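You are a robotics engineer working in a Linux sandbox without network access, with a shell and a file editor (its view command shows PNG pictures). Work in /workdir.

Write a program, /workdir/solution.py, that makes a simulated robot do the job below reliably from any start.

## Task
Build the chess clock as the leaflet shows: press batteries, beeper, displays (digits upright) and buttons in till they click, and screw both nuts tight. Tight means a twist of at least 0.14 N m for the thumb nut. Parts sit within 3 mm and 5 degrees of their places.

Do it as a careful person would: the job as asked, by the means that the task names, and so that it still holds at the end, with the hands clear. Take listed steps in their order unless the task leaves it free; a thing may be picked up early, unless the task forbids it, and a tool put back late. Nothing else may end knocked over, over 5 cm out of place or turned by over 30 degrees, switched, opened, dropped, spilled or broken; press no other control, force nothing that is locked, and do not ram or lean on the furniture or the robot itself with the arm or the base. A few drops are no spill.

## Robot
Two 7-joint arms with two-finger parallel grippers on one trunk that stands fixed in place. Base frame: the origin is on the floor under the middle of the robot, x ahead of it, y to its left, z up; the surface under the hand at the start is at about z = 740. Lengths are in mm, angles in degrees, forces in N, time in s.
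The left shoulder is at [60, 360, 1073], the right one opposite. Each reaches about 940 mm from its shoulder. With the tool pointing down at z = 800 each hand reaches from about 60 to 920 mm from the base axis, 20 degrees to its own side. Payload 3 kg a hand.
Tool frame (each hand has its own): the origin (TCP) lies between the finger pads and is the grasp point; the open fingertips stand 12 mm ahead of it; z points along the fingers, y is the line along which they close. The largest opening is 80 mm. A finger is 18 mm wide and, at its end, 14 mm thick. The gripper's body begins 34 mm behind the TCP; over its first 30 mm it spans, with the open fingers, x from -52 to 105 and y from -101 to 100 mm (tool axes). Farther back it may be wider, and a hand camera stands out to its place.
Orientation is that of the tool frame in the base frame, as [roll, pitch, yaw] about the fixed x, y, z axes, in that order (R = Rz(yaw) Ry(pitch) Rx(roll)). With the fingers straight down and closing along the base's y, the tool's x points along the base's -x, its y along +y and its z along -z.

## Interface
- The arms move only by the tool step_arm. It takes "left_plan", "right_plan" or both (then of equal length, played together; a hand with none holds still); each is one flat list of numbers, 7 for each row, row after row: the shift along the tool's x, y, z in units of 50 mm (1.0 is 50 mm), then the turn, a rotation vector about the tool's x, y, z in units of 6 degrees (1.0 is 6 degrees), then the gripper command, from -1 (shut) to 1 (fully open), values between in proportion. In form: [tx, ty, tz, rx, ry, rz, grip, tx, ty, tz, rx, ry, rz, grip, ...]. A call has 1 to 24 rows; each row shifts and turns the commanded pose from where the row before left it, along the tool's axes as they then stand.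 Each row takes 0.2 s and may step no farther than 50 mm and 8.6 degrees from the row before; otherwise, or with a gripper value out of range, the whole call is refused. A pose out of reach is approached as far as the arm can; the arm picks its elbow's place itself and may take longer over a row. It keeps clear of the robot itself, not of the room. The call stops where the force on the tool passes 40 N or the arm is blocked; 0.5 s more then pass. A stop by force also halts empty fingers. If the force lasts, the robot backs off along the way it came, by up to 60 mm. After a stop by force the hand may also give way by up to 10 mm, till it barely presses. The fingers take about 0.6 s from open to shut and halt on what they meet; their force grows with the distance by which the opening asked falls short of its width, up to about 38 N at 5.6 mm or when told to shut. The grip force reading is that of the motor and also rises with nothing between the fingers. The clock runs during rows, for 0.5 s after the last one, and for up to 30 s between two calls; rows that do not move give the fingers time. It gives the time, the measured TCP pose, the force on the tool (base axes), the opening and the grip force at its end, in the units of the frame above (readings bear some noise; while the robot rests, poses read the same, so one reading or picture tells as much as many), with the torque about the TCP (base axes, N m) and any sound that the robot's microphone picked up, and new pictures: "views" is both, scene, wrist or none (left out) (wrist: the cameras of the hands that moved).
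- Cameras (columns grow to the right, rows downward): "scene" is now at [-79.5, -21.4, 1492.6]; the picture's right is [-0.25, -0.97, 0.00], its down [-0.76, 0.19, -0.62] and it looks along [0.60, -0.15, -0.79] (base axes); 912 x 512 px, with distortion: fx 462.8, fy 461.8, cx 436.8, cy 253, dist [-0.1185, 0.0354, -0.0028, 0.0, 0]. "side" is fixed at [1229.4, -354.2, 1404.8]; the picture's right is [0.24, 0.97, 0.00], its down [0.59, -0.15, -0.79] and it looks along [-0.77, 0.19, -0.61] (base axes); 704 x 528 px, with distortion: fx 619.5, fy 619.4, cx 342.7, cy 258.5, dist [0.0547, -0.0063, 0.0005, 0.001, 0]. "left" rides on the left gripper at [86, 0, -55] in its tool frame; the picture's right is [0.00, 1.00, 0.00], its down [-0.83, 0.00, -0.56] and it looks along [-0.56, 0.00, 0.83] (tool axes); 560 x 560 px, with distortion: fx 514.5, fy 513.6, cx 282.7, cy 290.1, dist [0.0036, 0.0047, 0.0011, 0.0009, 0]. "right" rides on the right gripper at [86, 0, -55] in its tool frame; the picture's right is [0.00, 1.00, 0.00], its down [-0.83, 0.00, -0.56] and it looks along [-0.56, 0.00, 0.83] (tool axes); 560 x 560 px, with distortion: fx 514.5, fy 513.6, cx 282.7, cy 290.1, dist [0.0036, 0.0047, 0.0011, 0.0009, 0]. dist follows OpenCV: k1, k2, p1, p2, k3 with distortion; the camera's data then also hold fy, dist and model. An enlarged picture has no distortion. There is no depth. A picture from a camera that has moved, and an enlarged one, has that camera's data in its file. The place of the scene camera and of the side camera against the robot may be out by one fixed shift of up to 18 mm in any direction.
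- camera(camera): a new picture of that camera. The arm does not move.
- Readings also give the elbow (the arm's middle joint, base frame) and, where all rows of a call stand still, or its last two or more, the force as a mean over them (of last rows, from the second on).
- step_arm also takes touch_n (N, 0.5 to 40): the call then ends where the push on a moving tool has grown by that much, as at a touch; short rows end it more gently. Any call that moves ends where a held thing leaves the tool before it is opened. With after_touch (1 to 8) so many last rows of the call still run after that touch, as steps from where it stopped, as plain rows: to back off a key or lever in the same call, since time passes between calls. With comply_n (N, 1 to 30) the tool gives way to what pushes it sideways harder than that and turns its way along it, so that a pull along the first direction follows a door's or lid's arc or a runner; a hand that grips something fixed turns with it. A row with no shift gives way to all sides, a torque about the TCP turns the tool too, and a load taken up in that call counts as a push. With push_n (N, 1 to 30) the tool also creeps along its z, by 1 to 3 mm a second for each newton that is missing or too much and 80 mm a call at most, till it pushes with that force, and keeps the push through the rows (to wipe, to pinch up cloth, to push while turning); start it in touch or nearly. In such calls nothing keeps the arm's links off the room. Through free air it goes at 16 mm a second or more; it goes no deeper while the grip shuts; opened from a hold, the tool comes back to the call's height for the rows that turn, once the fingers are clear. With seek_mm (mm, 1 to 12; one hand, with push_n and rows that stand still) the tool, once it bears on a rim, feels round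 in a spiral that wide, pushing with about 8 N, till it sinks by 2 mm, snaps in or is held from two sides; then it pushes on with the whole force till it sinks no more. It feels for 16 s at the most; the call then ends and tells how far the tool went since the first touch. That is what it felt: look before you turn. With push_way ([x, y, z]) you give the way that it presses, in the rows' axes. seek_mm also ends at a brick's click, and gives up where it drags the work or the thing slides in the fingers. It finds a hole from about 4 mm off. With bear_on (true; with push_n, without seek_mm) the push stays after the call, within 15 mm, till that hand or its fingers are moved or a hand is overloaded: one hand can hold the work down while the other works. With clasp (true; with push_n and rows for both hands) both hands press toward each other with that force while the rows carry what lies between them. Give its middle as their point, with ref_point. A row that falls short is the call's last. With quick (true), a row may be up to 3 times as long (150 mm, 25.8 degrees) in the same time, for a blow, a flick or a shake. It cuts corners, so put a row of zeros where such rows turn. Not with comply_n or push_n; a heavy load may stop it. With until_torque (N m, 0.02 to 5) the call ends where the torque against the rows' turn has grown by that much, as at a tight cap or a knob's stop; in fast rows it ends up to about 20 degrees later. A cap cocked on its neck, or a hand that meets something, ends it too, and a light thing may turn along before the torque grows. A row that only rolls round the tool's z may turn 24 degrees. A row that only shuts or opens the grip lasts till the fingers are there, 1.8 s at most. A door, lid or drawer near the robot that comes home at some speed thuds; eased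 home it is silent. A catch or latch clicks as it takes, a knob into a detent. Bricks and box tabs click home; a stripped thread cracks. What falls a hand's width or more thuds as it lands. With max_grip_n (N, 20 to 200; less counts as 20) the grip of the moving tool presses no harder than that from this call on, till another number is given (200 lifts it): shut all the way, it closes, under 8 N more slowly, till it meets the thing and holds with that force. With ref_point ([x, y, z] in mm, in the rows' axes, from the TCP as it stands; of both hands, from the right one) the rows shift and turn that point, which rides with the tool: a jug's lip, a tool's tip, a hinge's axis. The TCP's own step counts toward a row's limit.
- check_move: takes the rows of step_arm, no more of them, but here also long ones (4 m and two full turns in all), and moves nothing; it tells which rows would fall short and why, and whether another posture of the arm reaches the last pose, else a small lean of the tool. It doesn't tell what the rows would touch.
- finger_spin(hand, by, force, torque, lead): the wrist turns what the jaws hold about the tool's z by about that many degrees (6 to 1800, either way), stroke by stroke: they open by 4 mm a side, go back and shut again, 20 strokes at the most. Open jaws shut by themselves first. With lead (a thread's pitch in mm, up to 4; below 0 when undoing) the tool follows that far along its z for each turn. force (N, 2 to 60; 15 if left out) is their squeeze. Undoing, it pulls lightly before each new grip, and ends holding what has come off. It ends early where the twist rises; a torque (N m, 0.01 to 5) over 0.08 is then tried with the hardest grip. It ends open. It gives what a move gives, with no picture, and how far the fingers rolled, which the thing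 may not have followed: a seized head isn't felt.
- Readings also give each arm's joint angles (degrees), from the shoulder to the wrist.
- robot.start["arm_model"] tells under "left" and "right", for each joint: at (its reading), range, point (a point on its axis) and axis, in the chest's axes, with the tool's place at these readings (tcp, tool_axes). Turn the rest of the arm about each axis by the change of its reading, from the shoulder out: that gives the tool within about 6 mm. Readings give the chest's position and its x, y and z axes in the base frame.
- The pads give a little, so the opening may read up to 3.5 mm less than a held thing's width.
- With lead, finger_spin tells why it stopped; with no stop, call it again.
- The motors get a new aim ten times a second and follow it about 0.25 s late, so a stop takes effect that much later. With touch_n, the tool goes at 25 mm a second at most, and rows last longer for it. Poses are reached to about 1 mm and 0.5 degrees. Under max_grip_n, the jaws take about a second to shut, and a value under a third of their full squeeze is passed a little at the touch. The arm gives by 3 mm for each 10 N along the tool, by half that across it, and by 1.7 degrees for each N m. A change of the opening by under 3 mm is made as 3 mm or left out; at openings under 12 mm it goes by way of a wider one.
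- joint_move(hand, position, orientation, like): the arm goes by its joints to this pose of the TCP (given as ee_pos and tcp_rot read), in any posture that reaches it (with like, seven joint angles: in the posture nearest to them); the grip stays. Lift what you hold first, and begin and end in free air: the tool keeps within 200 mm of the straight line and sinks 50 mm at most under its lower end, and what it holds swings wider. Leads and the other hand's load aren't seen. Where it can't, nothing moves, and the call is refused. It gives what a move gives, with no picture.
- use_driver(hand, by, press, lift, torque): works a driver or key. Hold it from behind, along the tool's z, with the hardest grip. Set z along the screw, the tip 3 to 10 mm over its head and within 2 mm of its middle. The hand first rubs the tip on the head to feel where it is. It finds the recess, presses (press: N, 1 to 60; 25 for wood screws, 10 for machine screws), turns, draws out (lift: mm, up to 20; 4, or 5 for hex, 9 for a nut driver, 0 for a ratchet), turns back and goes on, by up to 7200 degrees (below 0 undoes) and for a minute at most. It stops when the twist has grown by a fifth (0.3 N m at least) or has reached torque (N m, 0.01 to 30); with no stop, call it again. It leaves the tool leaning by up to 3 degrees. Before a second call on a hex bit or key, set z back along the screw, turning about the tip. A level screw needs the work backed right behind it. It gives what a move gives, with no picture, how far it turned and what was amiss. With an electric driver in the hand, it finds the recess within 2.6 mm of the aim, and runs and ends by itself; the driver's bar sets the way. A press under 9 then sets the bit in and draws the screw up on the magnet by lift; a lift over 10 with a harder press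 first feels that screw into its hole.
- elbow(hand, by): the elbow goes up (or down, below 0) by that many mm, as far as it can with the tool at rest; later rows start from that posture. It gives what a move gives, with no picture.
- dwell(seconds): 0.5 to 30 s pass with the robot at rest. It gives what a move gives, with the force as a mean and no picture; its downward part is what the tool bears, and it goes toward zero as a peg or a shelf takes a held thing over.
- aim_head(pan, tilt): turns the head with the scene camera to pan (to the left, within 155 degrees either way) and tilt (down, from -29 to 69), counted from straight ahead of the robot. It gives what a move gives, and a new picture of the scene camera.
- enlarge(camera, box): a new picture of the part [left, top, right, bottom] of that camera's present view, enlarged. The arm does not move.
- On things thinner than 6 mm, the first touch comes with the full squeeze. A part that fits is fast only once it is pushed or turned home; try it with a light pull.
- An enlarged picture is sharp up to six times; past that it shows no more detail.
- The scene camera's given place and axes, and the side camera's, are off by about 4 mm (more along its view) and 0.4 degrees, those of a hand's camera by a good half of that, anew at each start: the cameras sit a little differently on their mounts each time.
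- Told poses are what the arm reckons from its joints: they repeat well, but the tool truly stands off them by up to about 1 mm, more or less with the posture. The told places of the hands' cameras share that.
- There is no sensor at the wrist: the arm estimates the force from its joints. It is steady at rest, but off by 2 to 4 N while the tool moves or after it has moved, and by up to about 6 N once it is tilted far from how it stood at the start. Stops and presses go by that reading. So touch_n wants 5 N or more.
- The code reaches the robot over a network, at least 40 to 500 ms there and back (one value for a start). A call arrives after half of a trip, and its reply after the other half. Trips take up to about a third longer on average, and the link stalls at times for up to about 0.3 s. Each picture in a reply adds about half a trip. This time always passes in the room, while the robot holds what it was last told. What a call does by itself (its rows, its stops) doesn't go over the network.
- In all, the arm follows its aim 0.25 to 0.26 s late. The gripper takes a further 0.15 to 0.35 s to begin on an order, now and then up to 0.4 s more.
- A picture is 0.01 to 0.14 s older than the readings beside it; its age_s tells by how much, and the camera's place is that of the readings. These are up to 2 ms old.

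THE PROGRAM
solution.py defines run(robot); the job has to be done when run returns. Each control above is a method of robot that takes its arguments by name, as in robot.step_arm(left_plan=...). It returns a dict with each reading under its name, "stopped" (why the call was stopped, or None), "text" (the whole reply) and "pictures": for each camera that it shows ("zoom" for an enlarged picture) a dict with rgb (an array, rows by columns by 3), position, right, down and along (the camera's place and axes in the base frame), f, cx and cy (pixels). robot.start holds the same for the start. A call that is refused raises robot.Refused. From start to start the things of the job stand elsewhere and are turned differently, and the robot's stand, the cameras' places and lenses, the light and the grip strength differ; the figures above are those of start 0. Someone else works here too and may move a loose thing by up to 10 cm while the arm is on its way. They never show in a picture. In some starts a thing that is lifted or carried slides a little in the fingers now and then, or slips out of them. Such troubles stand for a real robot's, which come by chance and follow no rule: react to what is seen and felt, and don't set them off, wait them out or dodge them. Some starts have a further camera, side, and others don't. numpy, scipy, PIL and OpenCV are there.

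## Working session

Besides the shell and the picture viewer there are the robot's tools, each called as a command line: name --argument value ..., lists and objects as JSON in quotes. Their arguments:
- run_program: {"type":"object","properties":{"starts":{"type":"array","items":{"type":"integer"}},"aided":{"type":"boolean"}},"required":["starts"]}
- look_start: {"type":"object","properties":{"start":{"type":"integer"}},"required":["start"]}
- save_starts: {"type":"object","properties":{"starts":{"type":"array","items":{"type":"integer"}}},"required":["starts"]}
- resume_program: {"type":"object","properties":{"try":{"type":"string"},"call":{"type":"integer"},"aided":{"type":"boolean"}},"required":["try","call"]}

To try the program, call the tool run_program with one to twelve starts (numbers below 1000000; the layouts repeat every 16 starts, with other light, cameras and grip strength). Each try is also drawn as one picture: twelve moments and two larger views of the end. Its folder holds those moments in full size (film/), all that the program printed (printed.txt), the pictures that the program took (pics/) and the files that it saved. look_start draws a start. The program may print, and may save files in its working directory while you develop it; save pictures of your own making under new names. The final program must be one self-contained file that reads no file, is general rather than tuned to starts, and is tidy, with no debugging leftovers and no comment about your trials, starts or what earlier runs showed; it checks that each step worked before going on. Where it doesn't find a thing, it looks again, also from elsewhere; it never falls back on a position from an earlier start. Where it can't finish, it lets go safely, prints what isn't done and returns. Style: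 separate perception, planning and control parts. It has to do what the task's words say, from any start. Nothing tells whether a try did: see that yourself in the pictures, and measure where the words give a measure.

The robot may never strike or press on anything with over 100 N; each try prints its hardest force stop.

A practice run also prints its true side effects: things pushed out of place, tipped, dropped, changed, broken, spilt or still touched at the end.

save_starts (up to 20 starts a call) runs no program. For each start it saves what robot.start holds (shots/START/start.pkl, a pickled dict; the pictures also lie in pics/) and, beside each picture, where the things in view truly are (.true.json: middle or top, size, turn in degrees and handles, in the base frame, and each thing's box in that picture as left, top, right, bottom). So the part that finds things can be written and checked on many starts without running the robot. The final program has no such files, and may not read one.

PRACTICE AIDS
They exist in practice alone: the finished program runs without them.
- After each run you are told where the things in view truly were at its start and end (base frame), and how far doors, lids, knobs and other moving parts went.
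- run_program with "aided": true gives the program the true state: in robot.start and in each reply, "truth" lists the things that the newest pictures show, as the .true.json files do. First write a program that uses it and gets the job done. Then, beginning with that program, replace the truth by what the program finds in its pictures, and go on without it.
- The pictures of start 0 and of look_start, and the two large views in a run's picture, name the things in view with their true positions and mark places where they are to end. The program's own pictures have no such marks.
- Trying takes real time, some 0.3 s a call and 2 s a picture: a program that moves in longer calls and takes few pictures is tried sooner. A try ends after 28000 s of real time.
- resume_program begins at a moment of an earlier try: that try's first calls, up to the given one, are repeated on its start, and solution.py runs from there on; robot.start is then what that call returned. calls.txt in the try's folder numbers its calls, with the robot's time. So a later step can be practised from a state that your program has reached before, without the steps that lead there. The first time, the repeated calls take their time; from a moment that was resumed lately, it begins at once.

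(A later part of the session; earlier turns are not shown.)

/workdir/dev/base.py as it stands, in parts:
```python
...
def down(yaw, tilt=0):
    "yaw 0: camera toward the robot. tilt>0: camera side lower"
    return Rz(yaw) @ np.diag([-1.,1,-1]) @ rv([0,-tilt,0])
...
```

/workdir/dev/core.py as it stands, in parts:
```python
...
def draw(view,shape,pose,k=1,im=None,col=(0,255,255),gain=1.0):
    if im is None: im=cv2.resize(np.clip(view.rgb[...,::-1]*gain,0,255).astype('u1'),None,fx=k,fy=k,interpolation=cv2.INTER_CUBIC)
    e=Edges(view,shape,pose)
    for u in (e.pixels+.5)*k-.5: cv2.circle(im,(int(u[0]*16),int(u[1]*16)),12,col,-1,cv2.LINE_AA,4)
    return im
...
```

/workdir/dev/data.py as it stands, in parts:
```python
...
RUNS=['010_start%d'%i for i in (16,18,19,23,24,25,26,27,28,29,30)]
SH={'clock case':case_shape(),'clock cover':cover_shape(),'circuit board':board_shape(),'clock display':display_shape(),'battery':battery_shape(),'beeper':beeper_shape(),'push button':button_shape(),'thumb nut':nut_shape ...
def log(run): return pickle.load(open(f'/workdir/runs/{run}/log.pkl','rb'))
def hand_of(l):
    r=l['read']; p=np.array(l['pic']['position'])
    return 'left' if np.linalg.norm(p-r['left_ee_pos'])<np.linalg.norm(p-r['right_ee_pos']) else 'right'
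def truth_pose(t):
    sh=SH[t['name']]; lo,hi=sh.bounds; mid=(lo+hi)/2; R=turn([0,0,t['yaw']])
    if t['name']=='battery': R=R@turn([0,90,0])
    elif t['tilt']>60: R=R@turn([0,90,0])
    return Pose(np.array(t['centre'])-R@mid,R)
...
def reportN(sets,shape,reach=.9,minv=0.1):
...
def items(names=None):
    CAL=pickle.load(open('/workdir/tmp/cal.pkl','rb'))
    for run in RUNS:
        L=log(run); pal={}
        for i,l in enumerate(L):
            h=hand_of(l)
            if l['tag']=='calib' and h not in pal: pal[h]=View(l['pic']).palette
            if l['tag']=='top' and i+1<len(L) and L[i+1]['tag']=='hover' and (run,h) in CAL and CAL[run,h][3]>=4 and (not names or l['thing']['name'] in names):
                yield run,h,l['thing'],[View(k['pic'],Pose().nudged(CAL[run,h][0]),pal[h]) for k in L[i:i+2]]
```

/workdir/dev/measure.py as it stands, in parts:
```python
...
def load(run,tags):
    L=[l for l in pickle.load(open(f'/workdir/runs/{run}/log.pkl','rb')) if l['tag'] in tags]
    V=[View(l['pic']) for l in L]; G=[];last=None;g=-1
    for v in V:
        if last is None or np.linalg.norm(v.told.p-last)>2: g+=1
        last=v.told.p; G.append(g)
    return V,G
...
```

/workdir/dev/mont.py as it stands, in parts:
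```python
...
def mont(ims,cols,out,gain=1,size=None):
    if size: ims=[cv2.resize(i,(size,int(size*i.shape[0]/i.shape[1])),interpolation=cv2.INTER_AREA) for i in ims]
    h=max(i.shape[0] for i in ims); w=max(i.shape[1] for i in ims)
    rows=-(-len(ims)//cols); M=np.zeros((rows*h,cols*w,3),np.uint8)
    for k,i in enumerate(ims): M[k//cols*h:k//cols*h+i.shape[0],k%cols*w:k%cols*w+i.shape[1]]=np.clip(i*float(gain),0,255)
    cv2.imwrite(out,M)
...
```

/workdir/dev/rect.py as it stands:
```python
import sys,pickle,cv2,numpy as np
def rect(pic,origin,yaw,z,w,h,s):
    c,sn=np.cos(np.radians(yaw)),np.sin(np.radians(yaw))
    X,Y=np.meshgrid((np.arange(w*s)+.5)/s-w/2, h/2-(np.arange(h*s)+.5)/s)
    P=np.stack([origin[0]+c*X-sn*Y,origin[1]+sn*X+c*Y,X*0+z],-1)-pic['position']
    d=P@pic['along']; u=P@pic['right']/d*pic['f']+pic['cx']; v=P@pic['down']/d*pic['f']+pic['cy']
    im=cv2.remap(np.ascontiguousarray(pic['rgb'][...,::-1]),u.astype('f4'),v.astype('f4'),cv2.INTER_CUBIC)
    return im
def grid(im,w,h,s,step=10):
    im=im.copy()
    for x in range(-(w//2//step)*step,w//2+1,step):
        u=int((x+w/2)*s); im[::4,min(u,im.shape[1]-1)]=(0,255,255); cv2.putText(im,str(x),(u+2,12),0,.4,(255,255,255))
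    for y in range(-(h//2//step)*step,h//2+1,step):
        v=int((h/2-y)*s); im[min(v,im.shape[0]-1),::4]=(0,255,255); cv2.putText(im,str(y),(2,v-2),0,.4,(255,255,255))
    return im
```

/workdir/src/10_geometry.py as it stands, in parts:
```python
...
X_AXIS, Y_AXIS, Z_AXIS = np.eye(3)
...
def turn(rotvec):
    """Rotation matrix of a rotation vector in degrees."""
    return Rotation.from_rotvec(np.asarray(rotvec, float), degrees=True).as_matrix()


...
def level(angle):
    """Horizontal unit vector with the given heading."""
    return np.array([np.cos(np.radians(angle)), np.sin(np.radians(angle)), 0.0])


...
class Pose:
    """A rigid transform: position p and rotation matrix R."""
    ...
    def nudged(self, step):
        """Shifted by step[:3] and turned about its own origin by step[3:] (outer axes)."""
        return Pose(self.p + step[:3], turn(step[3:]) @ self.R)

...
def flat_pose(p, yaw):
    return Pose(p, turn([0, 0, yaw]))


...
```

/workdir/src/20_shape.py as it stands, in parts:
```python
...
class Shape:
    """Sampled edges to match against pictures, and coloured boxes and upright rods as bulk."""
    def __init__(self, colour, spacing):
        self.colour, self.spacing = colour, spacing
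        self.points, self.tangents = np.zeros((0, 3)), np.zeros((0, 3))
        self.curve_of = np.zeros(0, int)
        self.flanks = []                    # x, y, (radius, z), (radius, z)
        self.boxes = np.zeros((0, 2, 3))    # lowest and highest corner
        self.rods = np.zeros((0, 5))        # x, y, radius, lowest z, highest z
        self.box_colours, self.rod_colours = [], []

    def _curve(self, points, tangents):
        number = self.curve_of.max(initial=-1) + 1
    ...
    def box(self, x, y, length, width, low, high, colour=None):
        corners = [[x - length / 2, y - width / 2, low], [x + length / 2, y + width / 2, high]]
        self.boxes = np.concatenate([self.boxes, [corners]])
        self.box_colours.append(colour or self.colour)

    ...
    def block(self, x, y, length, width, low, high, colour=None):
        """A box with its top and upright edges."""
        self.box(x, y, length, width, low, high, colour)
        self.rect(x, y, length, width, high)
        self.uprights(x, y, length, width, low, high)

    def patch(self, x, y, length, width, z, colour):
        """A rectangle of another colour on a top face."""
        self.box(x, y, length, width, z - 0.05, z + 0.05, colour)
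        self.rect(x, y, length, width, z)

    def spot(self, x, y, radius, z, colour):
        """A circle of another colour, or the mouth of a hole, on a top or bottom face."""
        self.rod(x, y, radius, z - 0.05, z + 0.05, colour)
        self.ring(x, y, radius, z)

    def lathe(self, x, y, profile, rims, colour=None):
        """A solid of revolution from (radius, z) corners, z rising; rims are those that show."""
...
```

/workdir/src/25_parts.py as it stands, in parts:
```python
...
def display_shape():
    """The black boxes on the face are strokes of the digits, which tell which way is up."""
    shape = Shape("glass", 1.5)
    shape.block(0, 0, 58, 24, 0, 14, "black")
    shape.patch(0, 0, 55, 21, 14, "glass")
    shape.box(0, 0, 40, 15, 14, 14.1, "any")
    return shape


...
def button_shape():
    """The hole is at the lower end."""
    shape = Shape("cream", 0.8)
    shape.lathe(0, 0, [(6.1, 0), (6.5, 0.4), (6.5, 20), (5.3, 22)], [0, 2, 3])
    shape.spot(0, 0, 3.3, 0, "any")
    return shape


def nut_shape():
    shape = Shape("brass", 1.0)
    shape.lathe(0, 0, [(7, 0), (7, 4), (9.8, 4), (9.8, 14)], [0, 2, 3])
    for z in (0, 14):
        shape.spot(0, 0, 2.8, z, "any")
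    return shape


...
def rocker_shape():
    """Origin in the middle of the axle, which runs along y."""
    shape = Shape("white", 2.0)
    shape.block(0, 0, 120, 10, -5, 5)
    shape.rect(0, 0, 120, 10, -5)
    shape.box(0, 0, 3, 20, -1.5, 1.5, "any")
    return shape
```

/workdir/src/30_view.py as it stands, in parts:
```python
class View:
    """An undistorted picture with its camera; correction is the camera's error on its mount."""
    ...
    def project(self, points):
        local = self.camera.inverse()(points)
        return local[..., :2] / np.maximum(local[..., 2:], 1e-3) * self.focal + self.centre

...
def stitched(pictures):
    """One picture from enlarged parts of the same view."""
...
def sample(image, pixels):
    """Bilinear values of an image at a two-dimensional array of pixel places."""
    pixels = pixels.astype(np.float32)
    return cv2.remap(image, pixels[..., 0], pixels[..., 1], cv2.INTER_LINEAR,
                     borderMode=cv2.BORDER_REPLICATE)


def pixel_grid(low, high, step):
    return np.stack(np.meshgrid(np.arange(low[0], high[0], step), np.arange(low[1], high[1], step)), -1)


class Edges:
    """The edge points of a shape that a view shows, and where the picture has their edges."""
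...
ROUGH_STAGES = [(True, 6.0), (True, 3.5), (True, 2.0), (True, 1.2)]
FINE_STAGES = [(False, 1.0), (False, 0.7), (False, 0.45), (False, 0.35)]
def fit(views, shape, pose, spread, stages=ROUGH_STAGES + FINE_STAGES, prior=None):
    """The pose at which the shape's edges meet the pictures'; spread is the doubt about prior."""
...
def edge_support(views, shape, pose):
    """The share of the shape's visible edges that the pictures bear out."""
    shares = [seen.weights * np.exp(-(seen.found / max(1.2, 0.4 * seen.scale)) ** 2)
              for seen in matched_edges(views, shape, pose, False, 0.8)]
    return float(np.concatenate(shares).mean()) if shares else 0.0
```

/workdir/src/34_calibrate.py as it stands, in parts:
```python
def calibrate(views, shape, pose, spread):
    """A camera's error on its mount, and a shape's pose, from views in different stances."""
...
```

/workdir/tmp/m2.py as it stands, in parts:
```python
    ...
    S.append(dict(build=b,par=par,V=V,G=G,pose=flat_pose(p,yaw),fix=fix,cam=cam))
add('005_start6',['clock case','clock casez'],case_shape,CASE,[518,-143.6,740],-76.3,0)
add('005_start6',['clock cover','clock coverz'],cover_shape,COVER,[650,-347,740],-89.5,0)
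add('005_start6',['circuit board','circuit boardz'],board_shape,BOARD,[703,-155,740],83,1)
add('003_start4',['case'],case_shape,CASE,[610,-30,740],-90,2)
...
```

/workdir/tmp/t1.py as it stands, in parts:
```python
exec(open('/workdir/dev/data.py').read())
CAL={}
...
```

View /workdir/tmp/a.png

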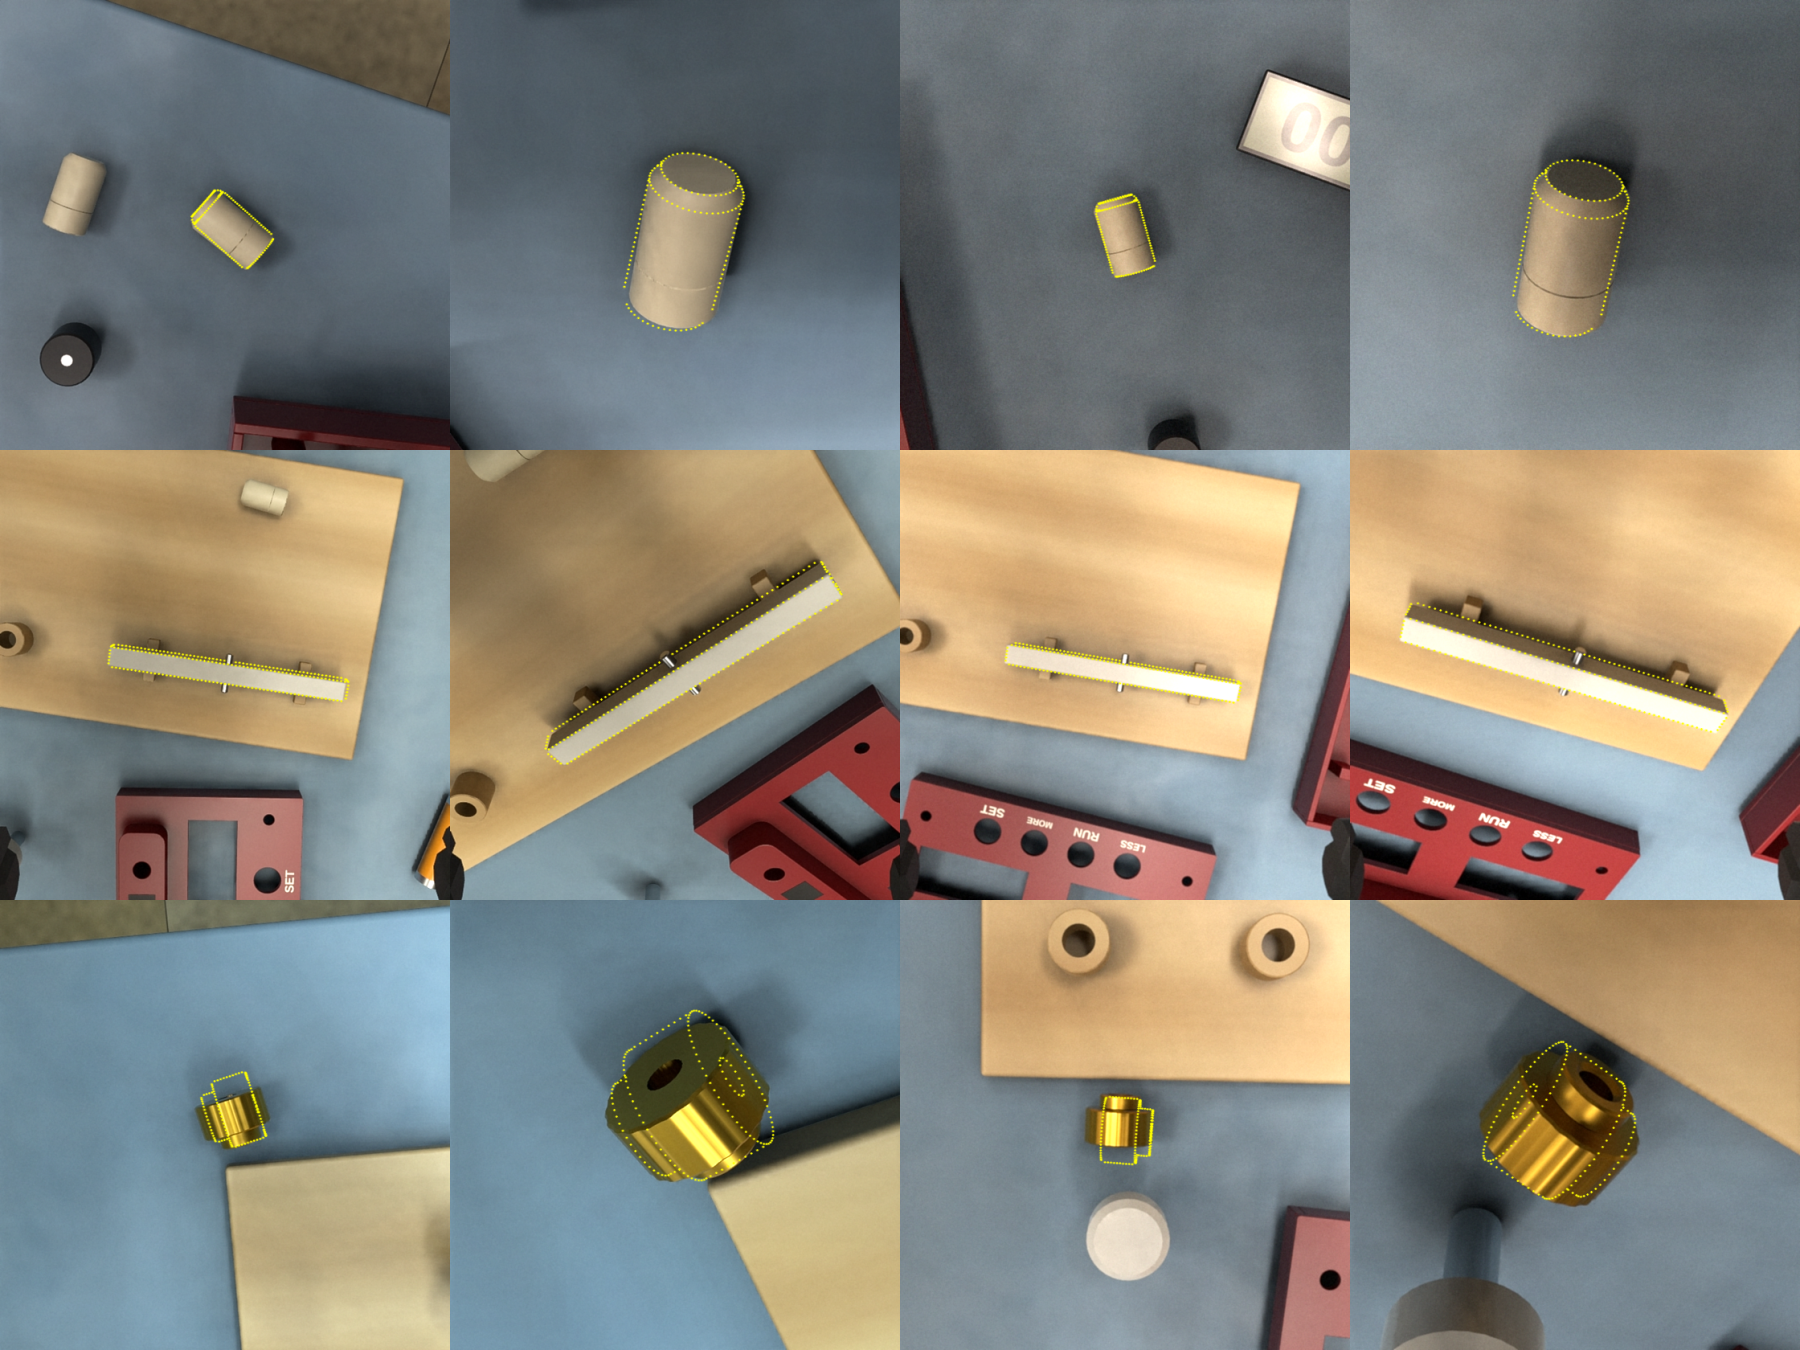

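```bash
cd /workdir && python3 - <<'EOF'
s=open('/workdir/dev/data.py').read()
s=s.replace("    elif t['tilt']>60: R=R@turn([0,90,0])","    elif t['name']=='thumb nut' and t['tilt']>60: R=R@turn([90,0,0])\n    elif t['tilt']>60: R=R@turn([0,90,0])")
open('/workdir/dev/data.py','w').write(s)
s=open('/workdir/src/25_parts.py').read()
s=s.replace("[(7, 0), (7, 4), (9.8, 4), (9.8, 14)]","[(5.5, 0), (5.5, 4), (9.85, 4), (9.85, 14)]").replace("(6.5, 20), (5.3, 22)","(6.5, 20.2), (5.3, 22)").replace("shape.spot(0, 0, 3.3, 0","shape.spot(0, 0, 3.45, 0")
open('/workdir/src/25_parts.py','w').write(s)
EOF
cat > tmp/t5.py <<'EOF'
exec(open('/workdir/dev/data.py').read())
ims=[];S=[]
for run,h,t,V in items(['thumb nut']):
    if t['tilt']<60: continue
    sh=SH[t['name']]; best=[]
    for f in(0,180):
        P=fit(V,sh,truth_pose({**t,'yaw':t['yaw']+f}),[10,10,2,8,8,10]); best.append((edge_support(V,sh,P),f,P))
    print([(round(b[0],2),b[1]) for b in best]); P=max(best,key=lambda b:b[0])[2]; S.append((V,P)); ims.append(draw(V[1],sh,P,gain=1.4))
reportN(S,sh,1.2,0)
S=[];sh=SH['circuit board']
for run,h,t,V in items(['circuit board']):
    P=fit(V,sh,truth_pose(t),[10,10,5,8,8,10]); S.append((V,P))
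V,G=load('005_start6',['circuit board','circuit boardz']); V0,G0=load('005_start6',['clock case']); pal=V0[0].palette
for v in V+V0: v.palette=pal
c,P=calibrate(V0,SH['clock case'],flat_pose([518,-144,740],-76),[10,10,.5,.1,.1,10])
for v in V: v.camera=v.told@c
P=fit(V,sh,flat_pose([703,-155,740],83),[10,10,5,8,8,10]); print(P); S.append((V,P)); reportN(S,sh,1.0,.15)
ims+=[draw(V[i],sh,P,gain=1.6) for i in (8,13)]
L=pickle.load(open('runs/004_start4/log.pkl','rb')); ims+=[L[i]['pic']['rgb'][...,::-1] for i in(13,14)]
# display face mean
F=[]
for run,h,t,V in items(['clock display']):
    sh=SH[t['name']]; P=fit(V,sh,truth_pose(t),[10,10,5,8,8,10]); g=pixel_grid([-29,-12],[29,12],.125)[::-1]; 
    F.append(sample(V[1].smooth,V[1].project(P(np.dstack([g,g[...,:1]*0+14])))))
F=np.median([f/np.median(f) for f in F],0); F=np.clip(F*200,0,255).astype('u1')[...,::-1].copy(); F[::40,::4]=(0,0,255); F[::4,32::40]=(0,0,255); ims.append(F)
mont(ims,4,'tmp/a.png',size=464)
EOF
python3 tmp/t5.py
```

```text
[(0.3, 0), (0.63, 180)]
[(0.33, 0), (0.59, 180)]
  ring -0.0,0.0,0.0 d 0.00,0.00,0.04 r 5.50>5.74 in0.65
  ring -0.0,-0.0,4.0 d 0.00,0.00,0.04 r 9.85>9.77 in0.63
  ring -0.0,-0.0,14.0 d 0.00,0.00,0.01 r 9.85>9.84 in0.65
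  ring -0.0,0.0,0.0 d 0.00,0.00,0.60 r 2.80>2.55 in0.68
  ring -0.0,0.0,14.0 d 0.00,0.00,0.01 r 2.80>2.83 in0.52
  flank 0.0,0.0,9.0 d 0.00,0.00,-0.00 r 9.85>9.96 in0.50
  flank 0.0,0.0,9.0 d 0.00,0.00,-0.00 r 9.85>10.38 in0.50
at [ 702.6 -156.9  740.9], turned 80.0, tilted 2.5
  Ly -80.0,-0.0,2.0 d -0.16,-0.00,-0.20  in0.27
  Ly 80.0,-0.0,2.0 d 0.06,-0.00,-0.14  in0.36
  Lx -0.0,0.0,14.0 d 0.00,-0.29,0.49  in0.16
  Ly -8.0,12.0,14.0 d -0.18,-0.00,-0.47  in0.16
  Lx -0.0,24.0,14.0 d -0.00,-0.54,0.44  in0.20
  Ly 8.0,12.0,14.0 d -0.13,-0.00,0.18  in0.08
  Lz -8.0,24.0,8.0 d 0.10,-0.05,-0.00  in0.11
  Lz 8.0,24.0,8.0 d 0.18,-0.08,0.00  in0.19
  ring -73.0,-18.0,2.0 d -0.08,-0.01,0.05 r 3.00>3.02 in0.32
  Lx -42.0,9.0,2.0 d -0.00,-0.06,0.24  in0.55
  Ly -64.0,12.0,2.0 d -0.15,-0.00,0.09  in0.43
  Ly -20.0,12.0,2.0 d 0.02,-0.00,0.16  in0.29
  ring -13.0,-18.0,9.0 d 0.05,-0.14,-0.04 r 1.60>1.62 in0.36
  ring -39.0,-18.0,9.0 d 0.01,-0.09,-0.04 r 1.60>1.63 in0.34
  Ly -73.3,12.0,5.0 d -0.21,-0.00,-0.32  in0.26
  Ly -71.3,12.0,5.0 d -0.18,-0.00,-0.55  in0.21
  Ly -71.3,-1.3,5.0 d -0.18,-0.00,-0.09  in0.24
  Lx -62.3,-0.3,5.0 d -0.00,0.05,-0.07  in0.31
  Ly -53.3,-1.3,5.0 d -0.24,-0.00,-0.01  in0.22
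  Ly -71.3,25.3,5.0 d -0.06,-0.00,-0.18  in0.18
  Lx -62.3,26.3,5.0 d -0.00,0.20,0.21  in0.33
  Ly -53.3,25.3,5.0 d -0.04,0.00,-0.20  in0.28
  Lz -53.3,26.3,3.5 d -0.08,0.23,0.00  in0.22
  Lx -11.7,-2.3,5.0 d 0.00,-0.12,-0.10  in0.21
  Ly -12.7,12.0,5.0 d 0.05,-0.00,0.15  in0.35
  Lx -11.7,26.3,5.0 d 0.00,0.19,0.01  in0.37
  Ly -10.7,12.0,5.0 d -0.03,-0.00,-0.08  in0.35
  Lx -21.7,-2.3,5.0 d 0.00,-0.12,-0.15  in0.35
  Ly -30.7,-1.3,5.0 d 0.60,-0.00,-0.23  in0.18
  Lx -21.7,-0.3,5.0 d -0.00,-0.02,-0.02  in0.37
  Lx -21.7,24.3,5.0 d 0.00,-0.01,-0.01  in0.30
  Ly -30.7,25.3,5.0 d 0.09,0.00,-0.05  in0.14
  Ly -12.7,25.3,5.0 d 0.39,0.00,0.04  in0.23
  ring 73.0,-18.0,2.0 d 0.06,0.03,-0.11 r 3.00>3.02 in0.36
  Lx 42.0,9.0,2.0 d -0.00,-0.08,0.16  in0.55
  Ly 20.0,12.0,2.0 d -0.02,-0.00,0.04  in0.30
  Ly 64.0,12.0,2.0 d 0.07,0.00,0.17  in0.28
  ring 13.0,-18.0,9.0 d -0.00,-0.16,0.21 r 1.60>1.64 in0.39
  ring 39.0,-18.0,9.0 d -0.12,-0.11,0.01 r 1.60>1.63 in0.33
  Lx 11.7,-2.3,5.0 d 0.00,0.18,0.08  in0.46
  Ly 10.7,12.0,5.0 d -0.07,-0.00,0.08  in0.19
  Lx 11.7,26.3,5.0 d -0.00,0.03,-0.19  in0.33
  Ly 12.7,12.0,5.0 d 0.20,0.00,-0.28  in0.21
  Lx 21.7,-0.3,5.0 d 0.00,-0.13,0.06  in0.32
  Lx 21.7,24.3,5.0 d 0.00,0.03,0.04  in0.37
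  Lx 21.7,26.3,5.0 d 0.00,0.05,-0.21  in0.39
  Lx 72.3,-2.3,5.0 d 0.00,0.14,0.03  in0.28
  Ly 71.3,12.0,5.0 d -0.11,-0.00,-0.19  in0.29
  Lx 72.3,26.3,5.0 d 0.00,0.01,-0.11  in0.36
  Ly 73.3,12.0,5.0 d -0.01,0.00,0.14  in0.37
  Lz 73.3,26.3,3.5 d 0.09,0.06,0.00  in0.33
  Ly 53.3,-1.3,5.0 d 0.10,-0.00,-0.01  in0.31
  Lx 62.3,-0.3,5.0 d -0.00,-0.02,0.05  in0.35
  Ly 71.3,-1.3,5.0 d 0.08,-0.00,0.14  in0.24
  Lz 53.3,-2.3,3.5 d 0.04,0.03,-0.00  in0.30
  Lz 53.3,-0.3,3.5 d -0.37,-0.18,0.00  in0.18
  Lz 71.3,-0.3,3.5 d -0.09,-0.07,-0.00  in0.18
  Lx 62.3,24.3,5.0 d -0.00,0.43,-0.31  in0.27
  Ly 53.3,25.3,5.0 d 0.19,0.00,-0.16  in0.19
  Lx 62.3,26.3,5.0 d 0.00,0.15,-0.16  in0.35
  Ly 71.3,25.3,5.0 d 0.17,0.00,0.26  in0.25
  flank -13.0,-18.0,5.0 d 0.19,0.22,0.00 r 2.30>2.48 in0.39
  flank -39.0,-18.0,5.0 d -0.19,-0.02,0.00 r 2.30>2.48 in0.23
  flank -39.0,-18.0,5.0 d 0.16,-0.45,0.00 r 2.30>2.21 in0.38
  flank 13.0,-18.0,5.0 d -0.18,0.37,0.00 r 2.30>2.92 in0.28
  flank 39.0,-18.0,5.0 d -0.42,0.10,-0.00 r 2.30>2.13 in0.36
  flank 39.0,-18.0,5.0 d 0.04,0.05,-0.00 r 2.30>2.50 in0.15
```

View /workdir/tmp/a.png

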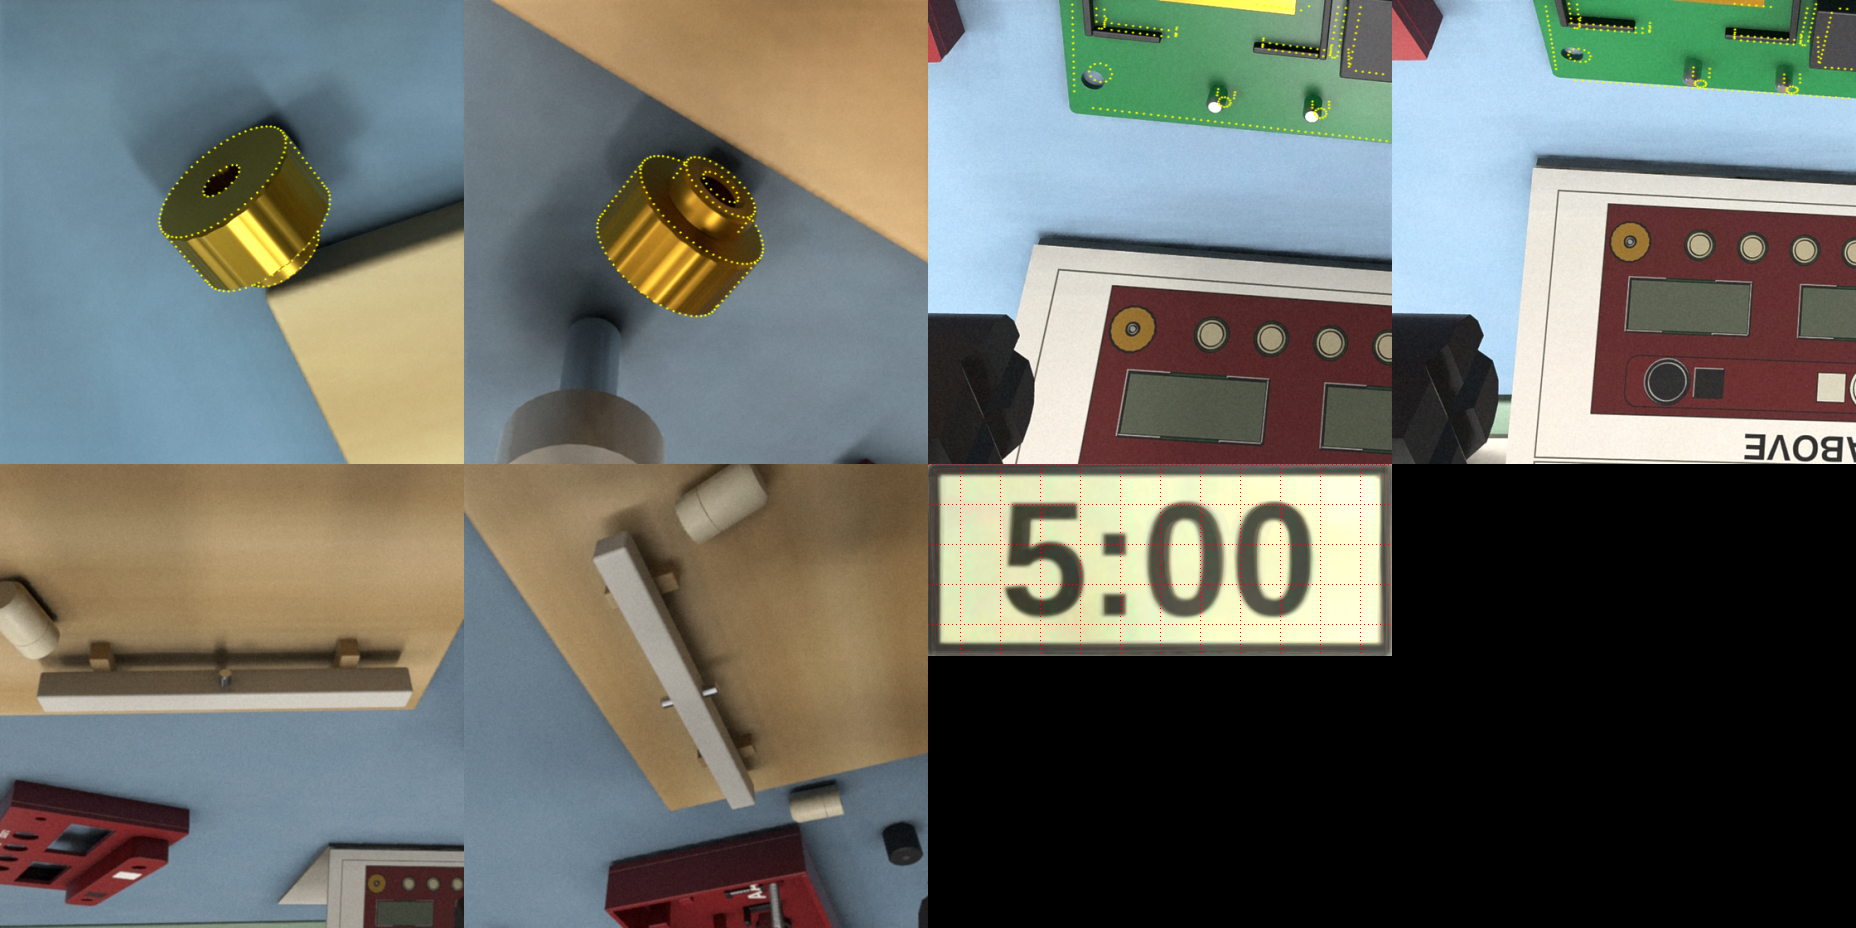

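```bash
cd /workdir && cat > tmp/t6.py <<'EOF'
exec(open('/workdir/dev/data.py').read())
from rect import rect,grid
def rk(w,h):
    s=Shape("white",2.0); s.block(0,0,120,w,-h/2,h/2); return s
its=list(items(['rocker bar']))
for w in(8,9,9.5,10):
    sh=rk(w,10); r=[]
    for run,h,t,V in its:
        P=fit(V,sh,flat_pose(t['centre'],t['yaw']),[10,10,5,.3,.3,10]); r.append((P.p[2],edge_support(V,sh,P)))
    print(w,np.median(r,0).round(2),np.std(r,0).round(2))
ims=[]
for run in RUNS[:1]+RUNS[4:5]+RUNS[8:9]:
    L=log(run); pic=stitched([l['pic'] for l in L if l['tag']=='tile']); v=View(pic)
    t=[l['thing'] for l in L if l['tag']=='calib'][0]; P0=truth_pose(t); P0.p[2]=740
    P=fit([v],SH['clock case'],P0,[20,20,.1,.1,.1,10],[(True,15),(True,10)]+ROUGH_STAGES+FINE_STAGES); print(run,(P.p-P0.p).round(1),v.size,v.palette.cast)
    pic={**pic,'position':np.array(pic['position'])-(P.p-P0.p),**{k:np.array(pic[k]) for k in('right','down','along')}}
    ims.append(grid(rect(pic,[680,-30,0],-90,748,1000,600,1),1000,600,1,50))
mont(ims,2,'tmp/a.png',1.2)
EOF
python3 tmp/t6.py
```

```text
8 [759.51   0.5 ] [1.84 0.02]
9 [759.73   0.63] [1.05 0.05]
9.5 [759.42   0.93] [0.93 0.03]
10 [759.28   0.77] [1.17 0.05]
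010_start16 [7.5 5.2 0. ] [2860 1090] [-0.1374712   0.08565569  4.6666894 ]
010_start24 [8.7 2.5 0. ] [2860 1087] [-0.15587044  0.07696104  4.7599998 ]
010_start28 [17.1  5.5  0. ] [2865 1092] [-0.13976192  0.04367542  4.6733747 ]
```

View /workdir/tmp/a.png

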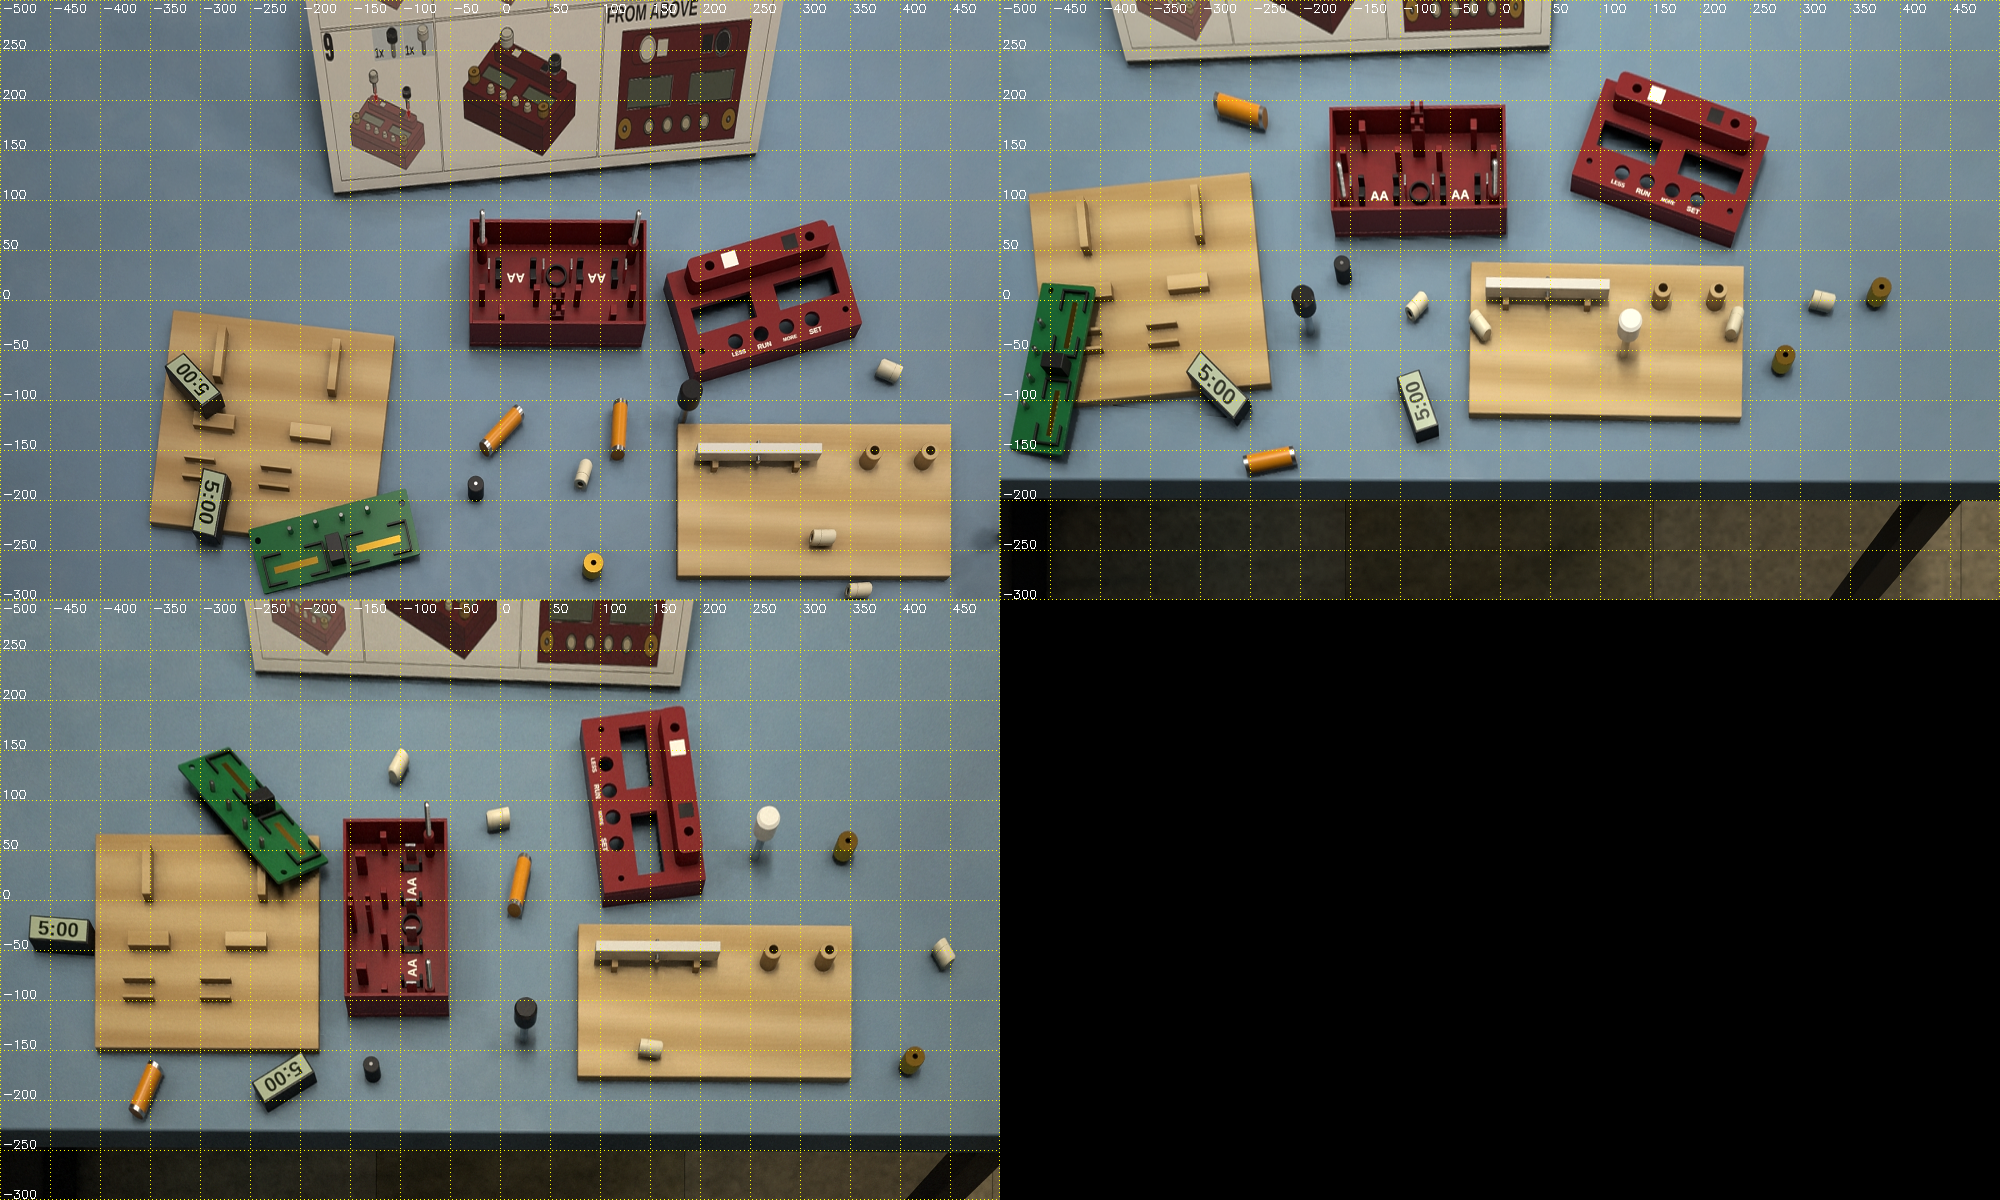

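```bash
cd /workdir && python3 - <<'EOF'
s=open('/workdir/src/25_parts.py').read()
s=s.replace("[(5.5, 0), (5.5, 4), (9.85, 4), (9.85, 14)]","[(5.8, 0), (5.8, 4), (9.85, 4), (9.85, 14)]")
s=s.replace('''    shape.block(0, 0, 120, 10, -5, 5)
    shape.rect(0, 0, 120, 10, -5)
''','''    shape.block(0, 0, 119.6, 9.5, -5, 5)
''')
s=s.replace('''    """The black boxes on the face are strokes of the digits, which tell which way is up."""
    shape = Shape("glass", 1.5)
    shape.block(0, 0, 58, 24, 0, 14, "black")
    shape.patch(0, 0, 55, 21, 14, "glass")
    shape.box(0, 0, 40, 15, 14, 14.1, "any")
''','''    """Its marks lie on strokes of "5:00" where the face would be blank if it were upside down."""
    shape = Shape("glass", 1.5)
    shape.block(0, 0, 57.8, 23.8, 0, 14, "black")
    shape.patch(0, 0, 55.2, 21.2, 14, "glass")
    shape.box(0, 0, 40, 15, 14, 14.1, "any")
    for x, y in ((6.6, 1.8), (17.6, 2.0), (10.8, -3.0), (-14.0, 1.2)):
        shape.marks.append(([x, y, 14.2], [-x, -y, 14.2]))
''')
s=s.replace('''    shape.spot(0, 0, 3.45, 0, "any")
''','''    shape.spot(0, 0, 3.45, 0, "any")
    for angle in range(0, 360, 60):
        shape.marks.append((level(angle) - 0.2 * Z_AXIS, 4.8 * level(angle) - 0.2 * Z_AXIS))
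''')
s+='''def square_tray_shape():
    shape = Shape("wood", 4.0)
    shape.block(0, 0, 220, 210, 0, 8)
    for x in (-57, 57):
        shape.block(x, 62, 8, 44, 8, 17)
    for x in (-58, 39):
        shape.block(x, 0, 40, 12, 8, 12)
    for x, y in itertools.product((-68, 9), (-39, -58)):
        shape.block(x, y, 30, 3, 8, 12)
    return shape


def long_tray_shape():
    shape = Shape("wood", 4.0)
    shape.block(0, 0, 270, 150, 0, 8)
    for x in (-98, -18):
        shape.block(x, 40, 6, 20, 8, 15)
    for x in (55, 110):
        shape.lathe(x, 38, [(8, 8), (8, 18)], [1])
        shape.spot(x, 38, 4.5, 18, "any")
    return shape


'''
open('/workdir/src/25_parts.py','w').write(s)
s=open('/workdir/src/20_shape.py').read()
s=s.replace('''        self.box_colours, self.rod_colours = [], []
''','''        self.box_colours, self.rod_colours = [], []
        self.marks = []                     # a dark and a light point, to tell its ends apart
''')
open('/workdir/src/20_shape.py','w').write(s)
EOF
cat > tmp/t7.py <<'EOF'
exec(open('/workdir/dev/data.py').read())
CAL=pickle.load(open('/workdir/tmp/cal.pkl','rb'))
init={'010_start16':[(-228,-127,-96),(313,-200,-90)],'010_start24':[(-350,10,-84),(105,-40,-91)],'010_start28':[(-293,-41,-90),(214,-101,-90)]}
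ims=[]
for k,(sh,h) in enumerate(((square_tray_shape(),'left'),(long_tray_shape(),'right'))):
    S=[]
    for run,q in init.items():
        if CAL[run,h][3]<4: continue
        L=[l for l in log(run) if l['tag'] in('top','hover','calib') and hand_of(l)==h]; pal=View(L[0]['pic']).palette
        V=[View(l['pic'],Pose().nudged(CAL[run,h][0]),pal) for l in L]
        P=fit(V,sh,flat_pose([680+q[k][1],-30-q[k][0],740],q[k][2]),[20,20,.2,.1,.1,5],[(True,12),(True,8)]+ROUGH_STAGES+FINE_STAGES[:2]); print(P); S.append((V,P))
        ims+=[draw(v,sh,P,gain=1.3) for v in sorted(V,key=lambda v:-len(Edges(v,sh,P)))[:2]]
    if len(sys.argv)>1:
        sh.spacing=1; reportN(S,sh,float(sys.argv[1]),.3)
mont(ims[:4]+ims[-4:],4,'tmp/a.png',size=480)
EOF
python3 tmp/t7.py
```

```text
at [553.3 195.6 740.1], turned -96.5, tilted 0.1
at [693.1 308.8 739.9], turned -84.5, tilted 0.1
at [642.  261.8 739.8], turned -90.0, tilted 0.1
at [ 484.7 -339.6  739.9], turned -89.8, tilted 0.1
at [ 585.6 -239.3  740.2], turned -90.1, tilted 0.1
```

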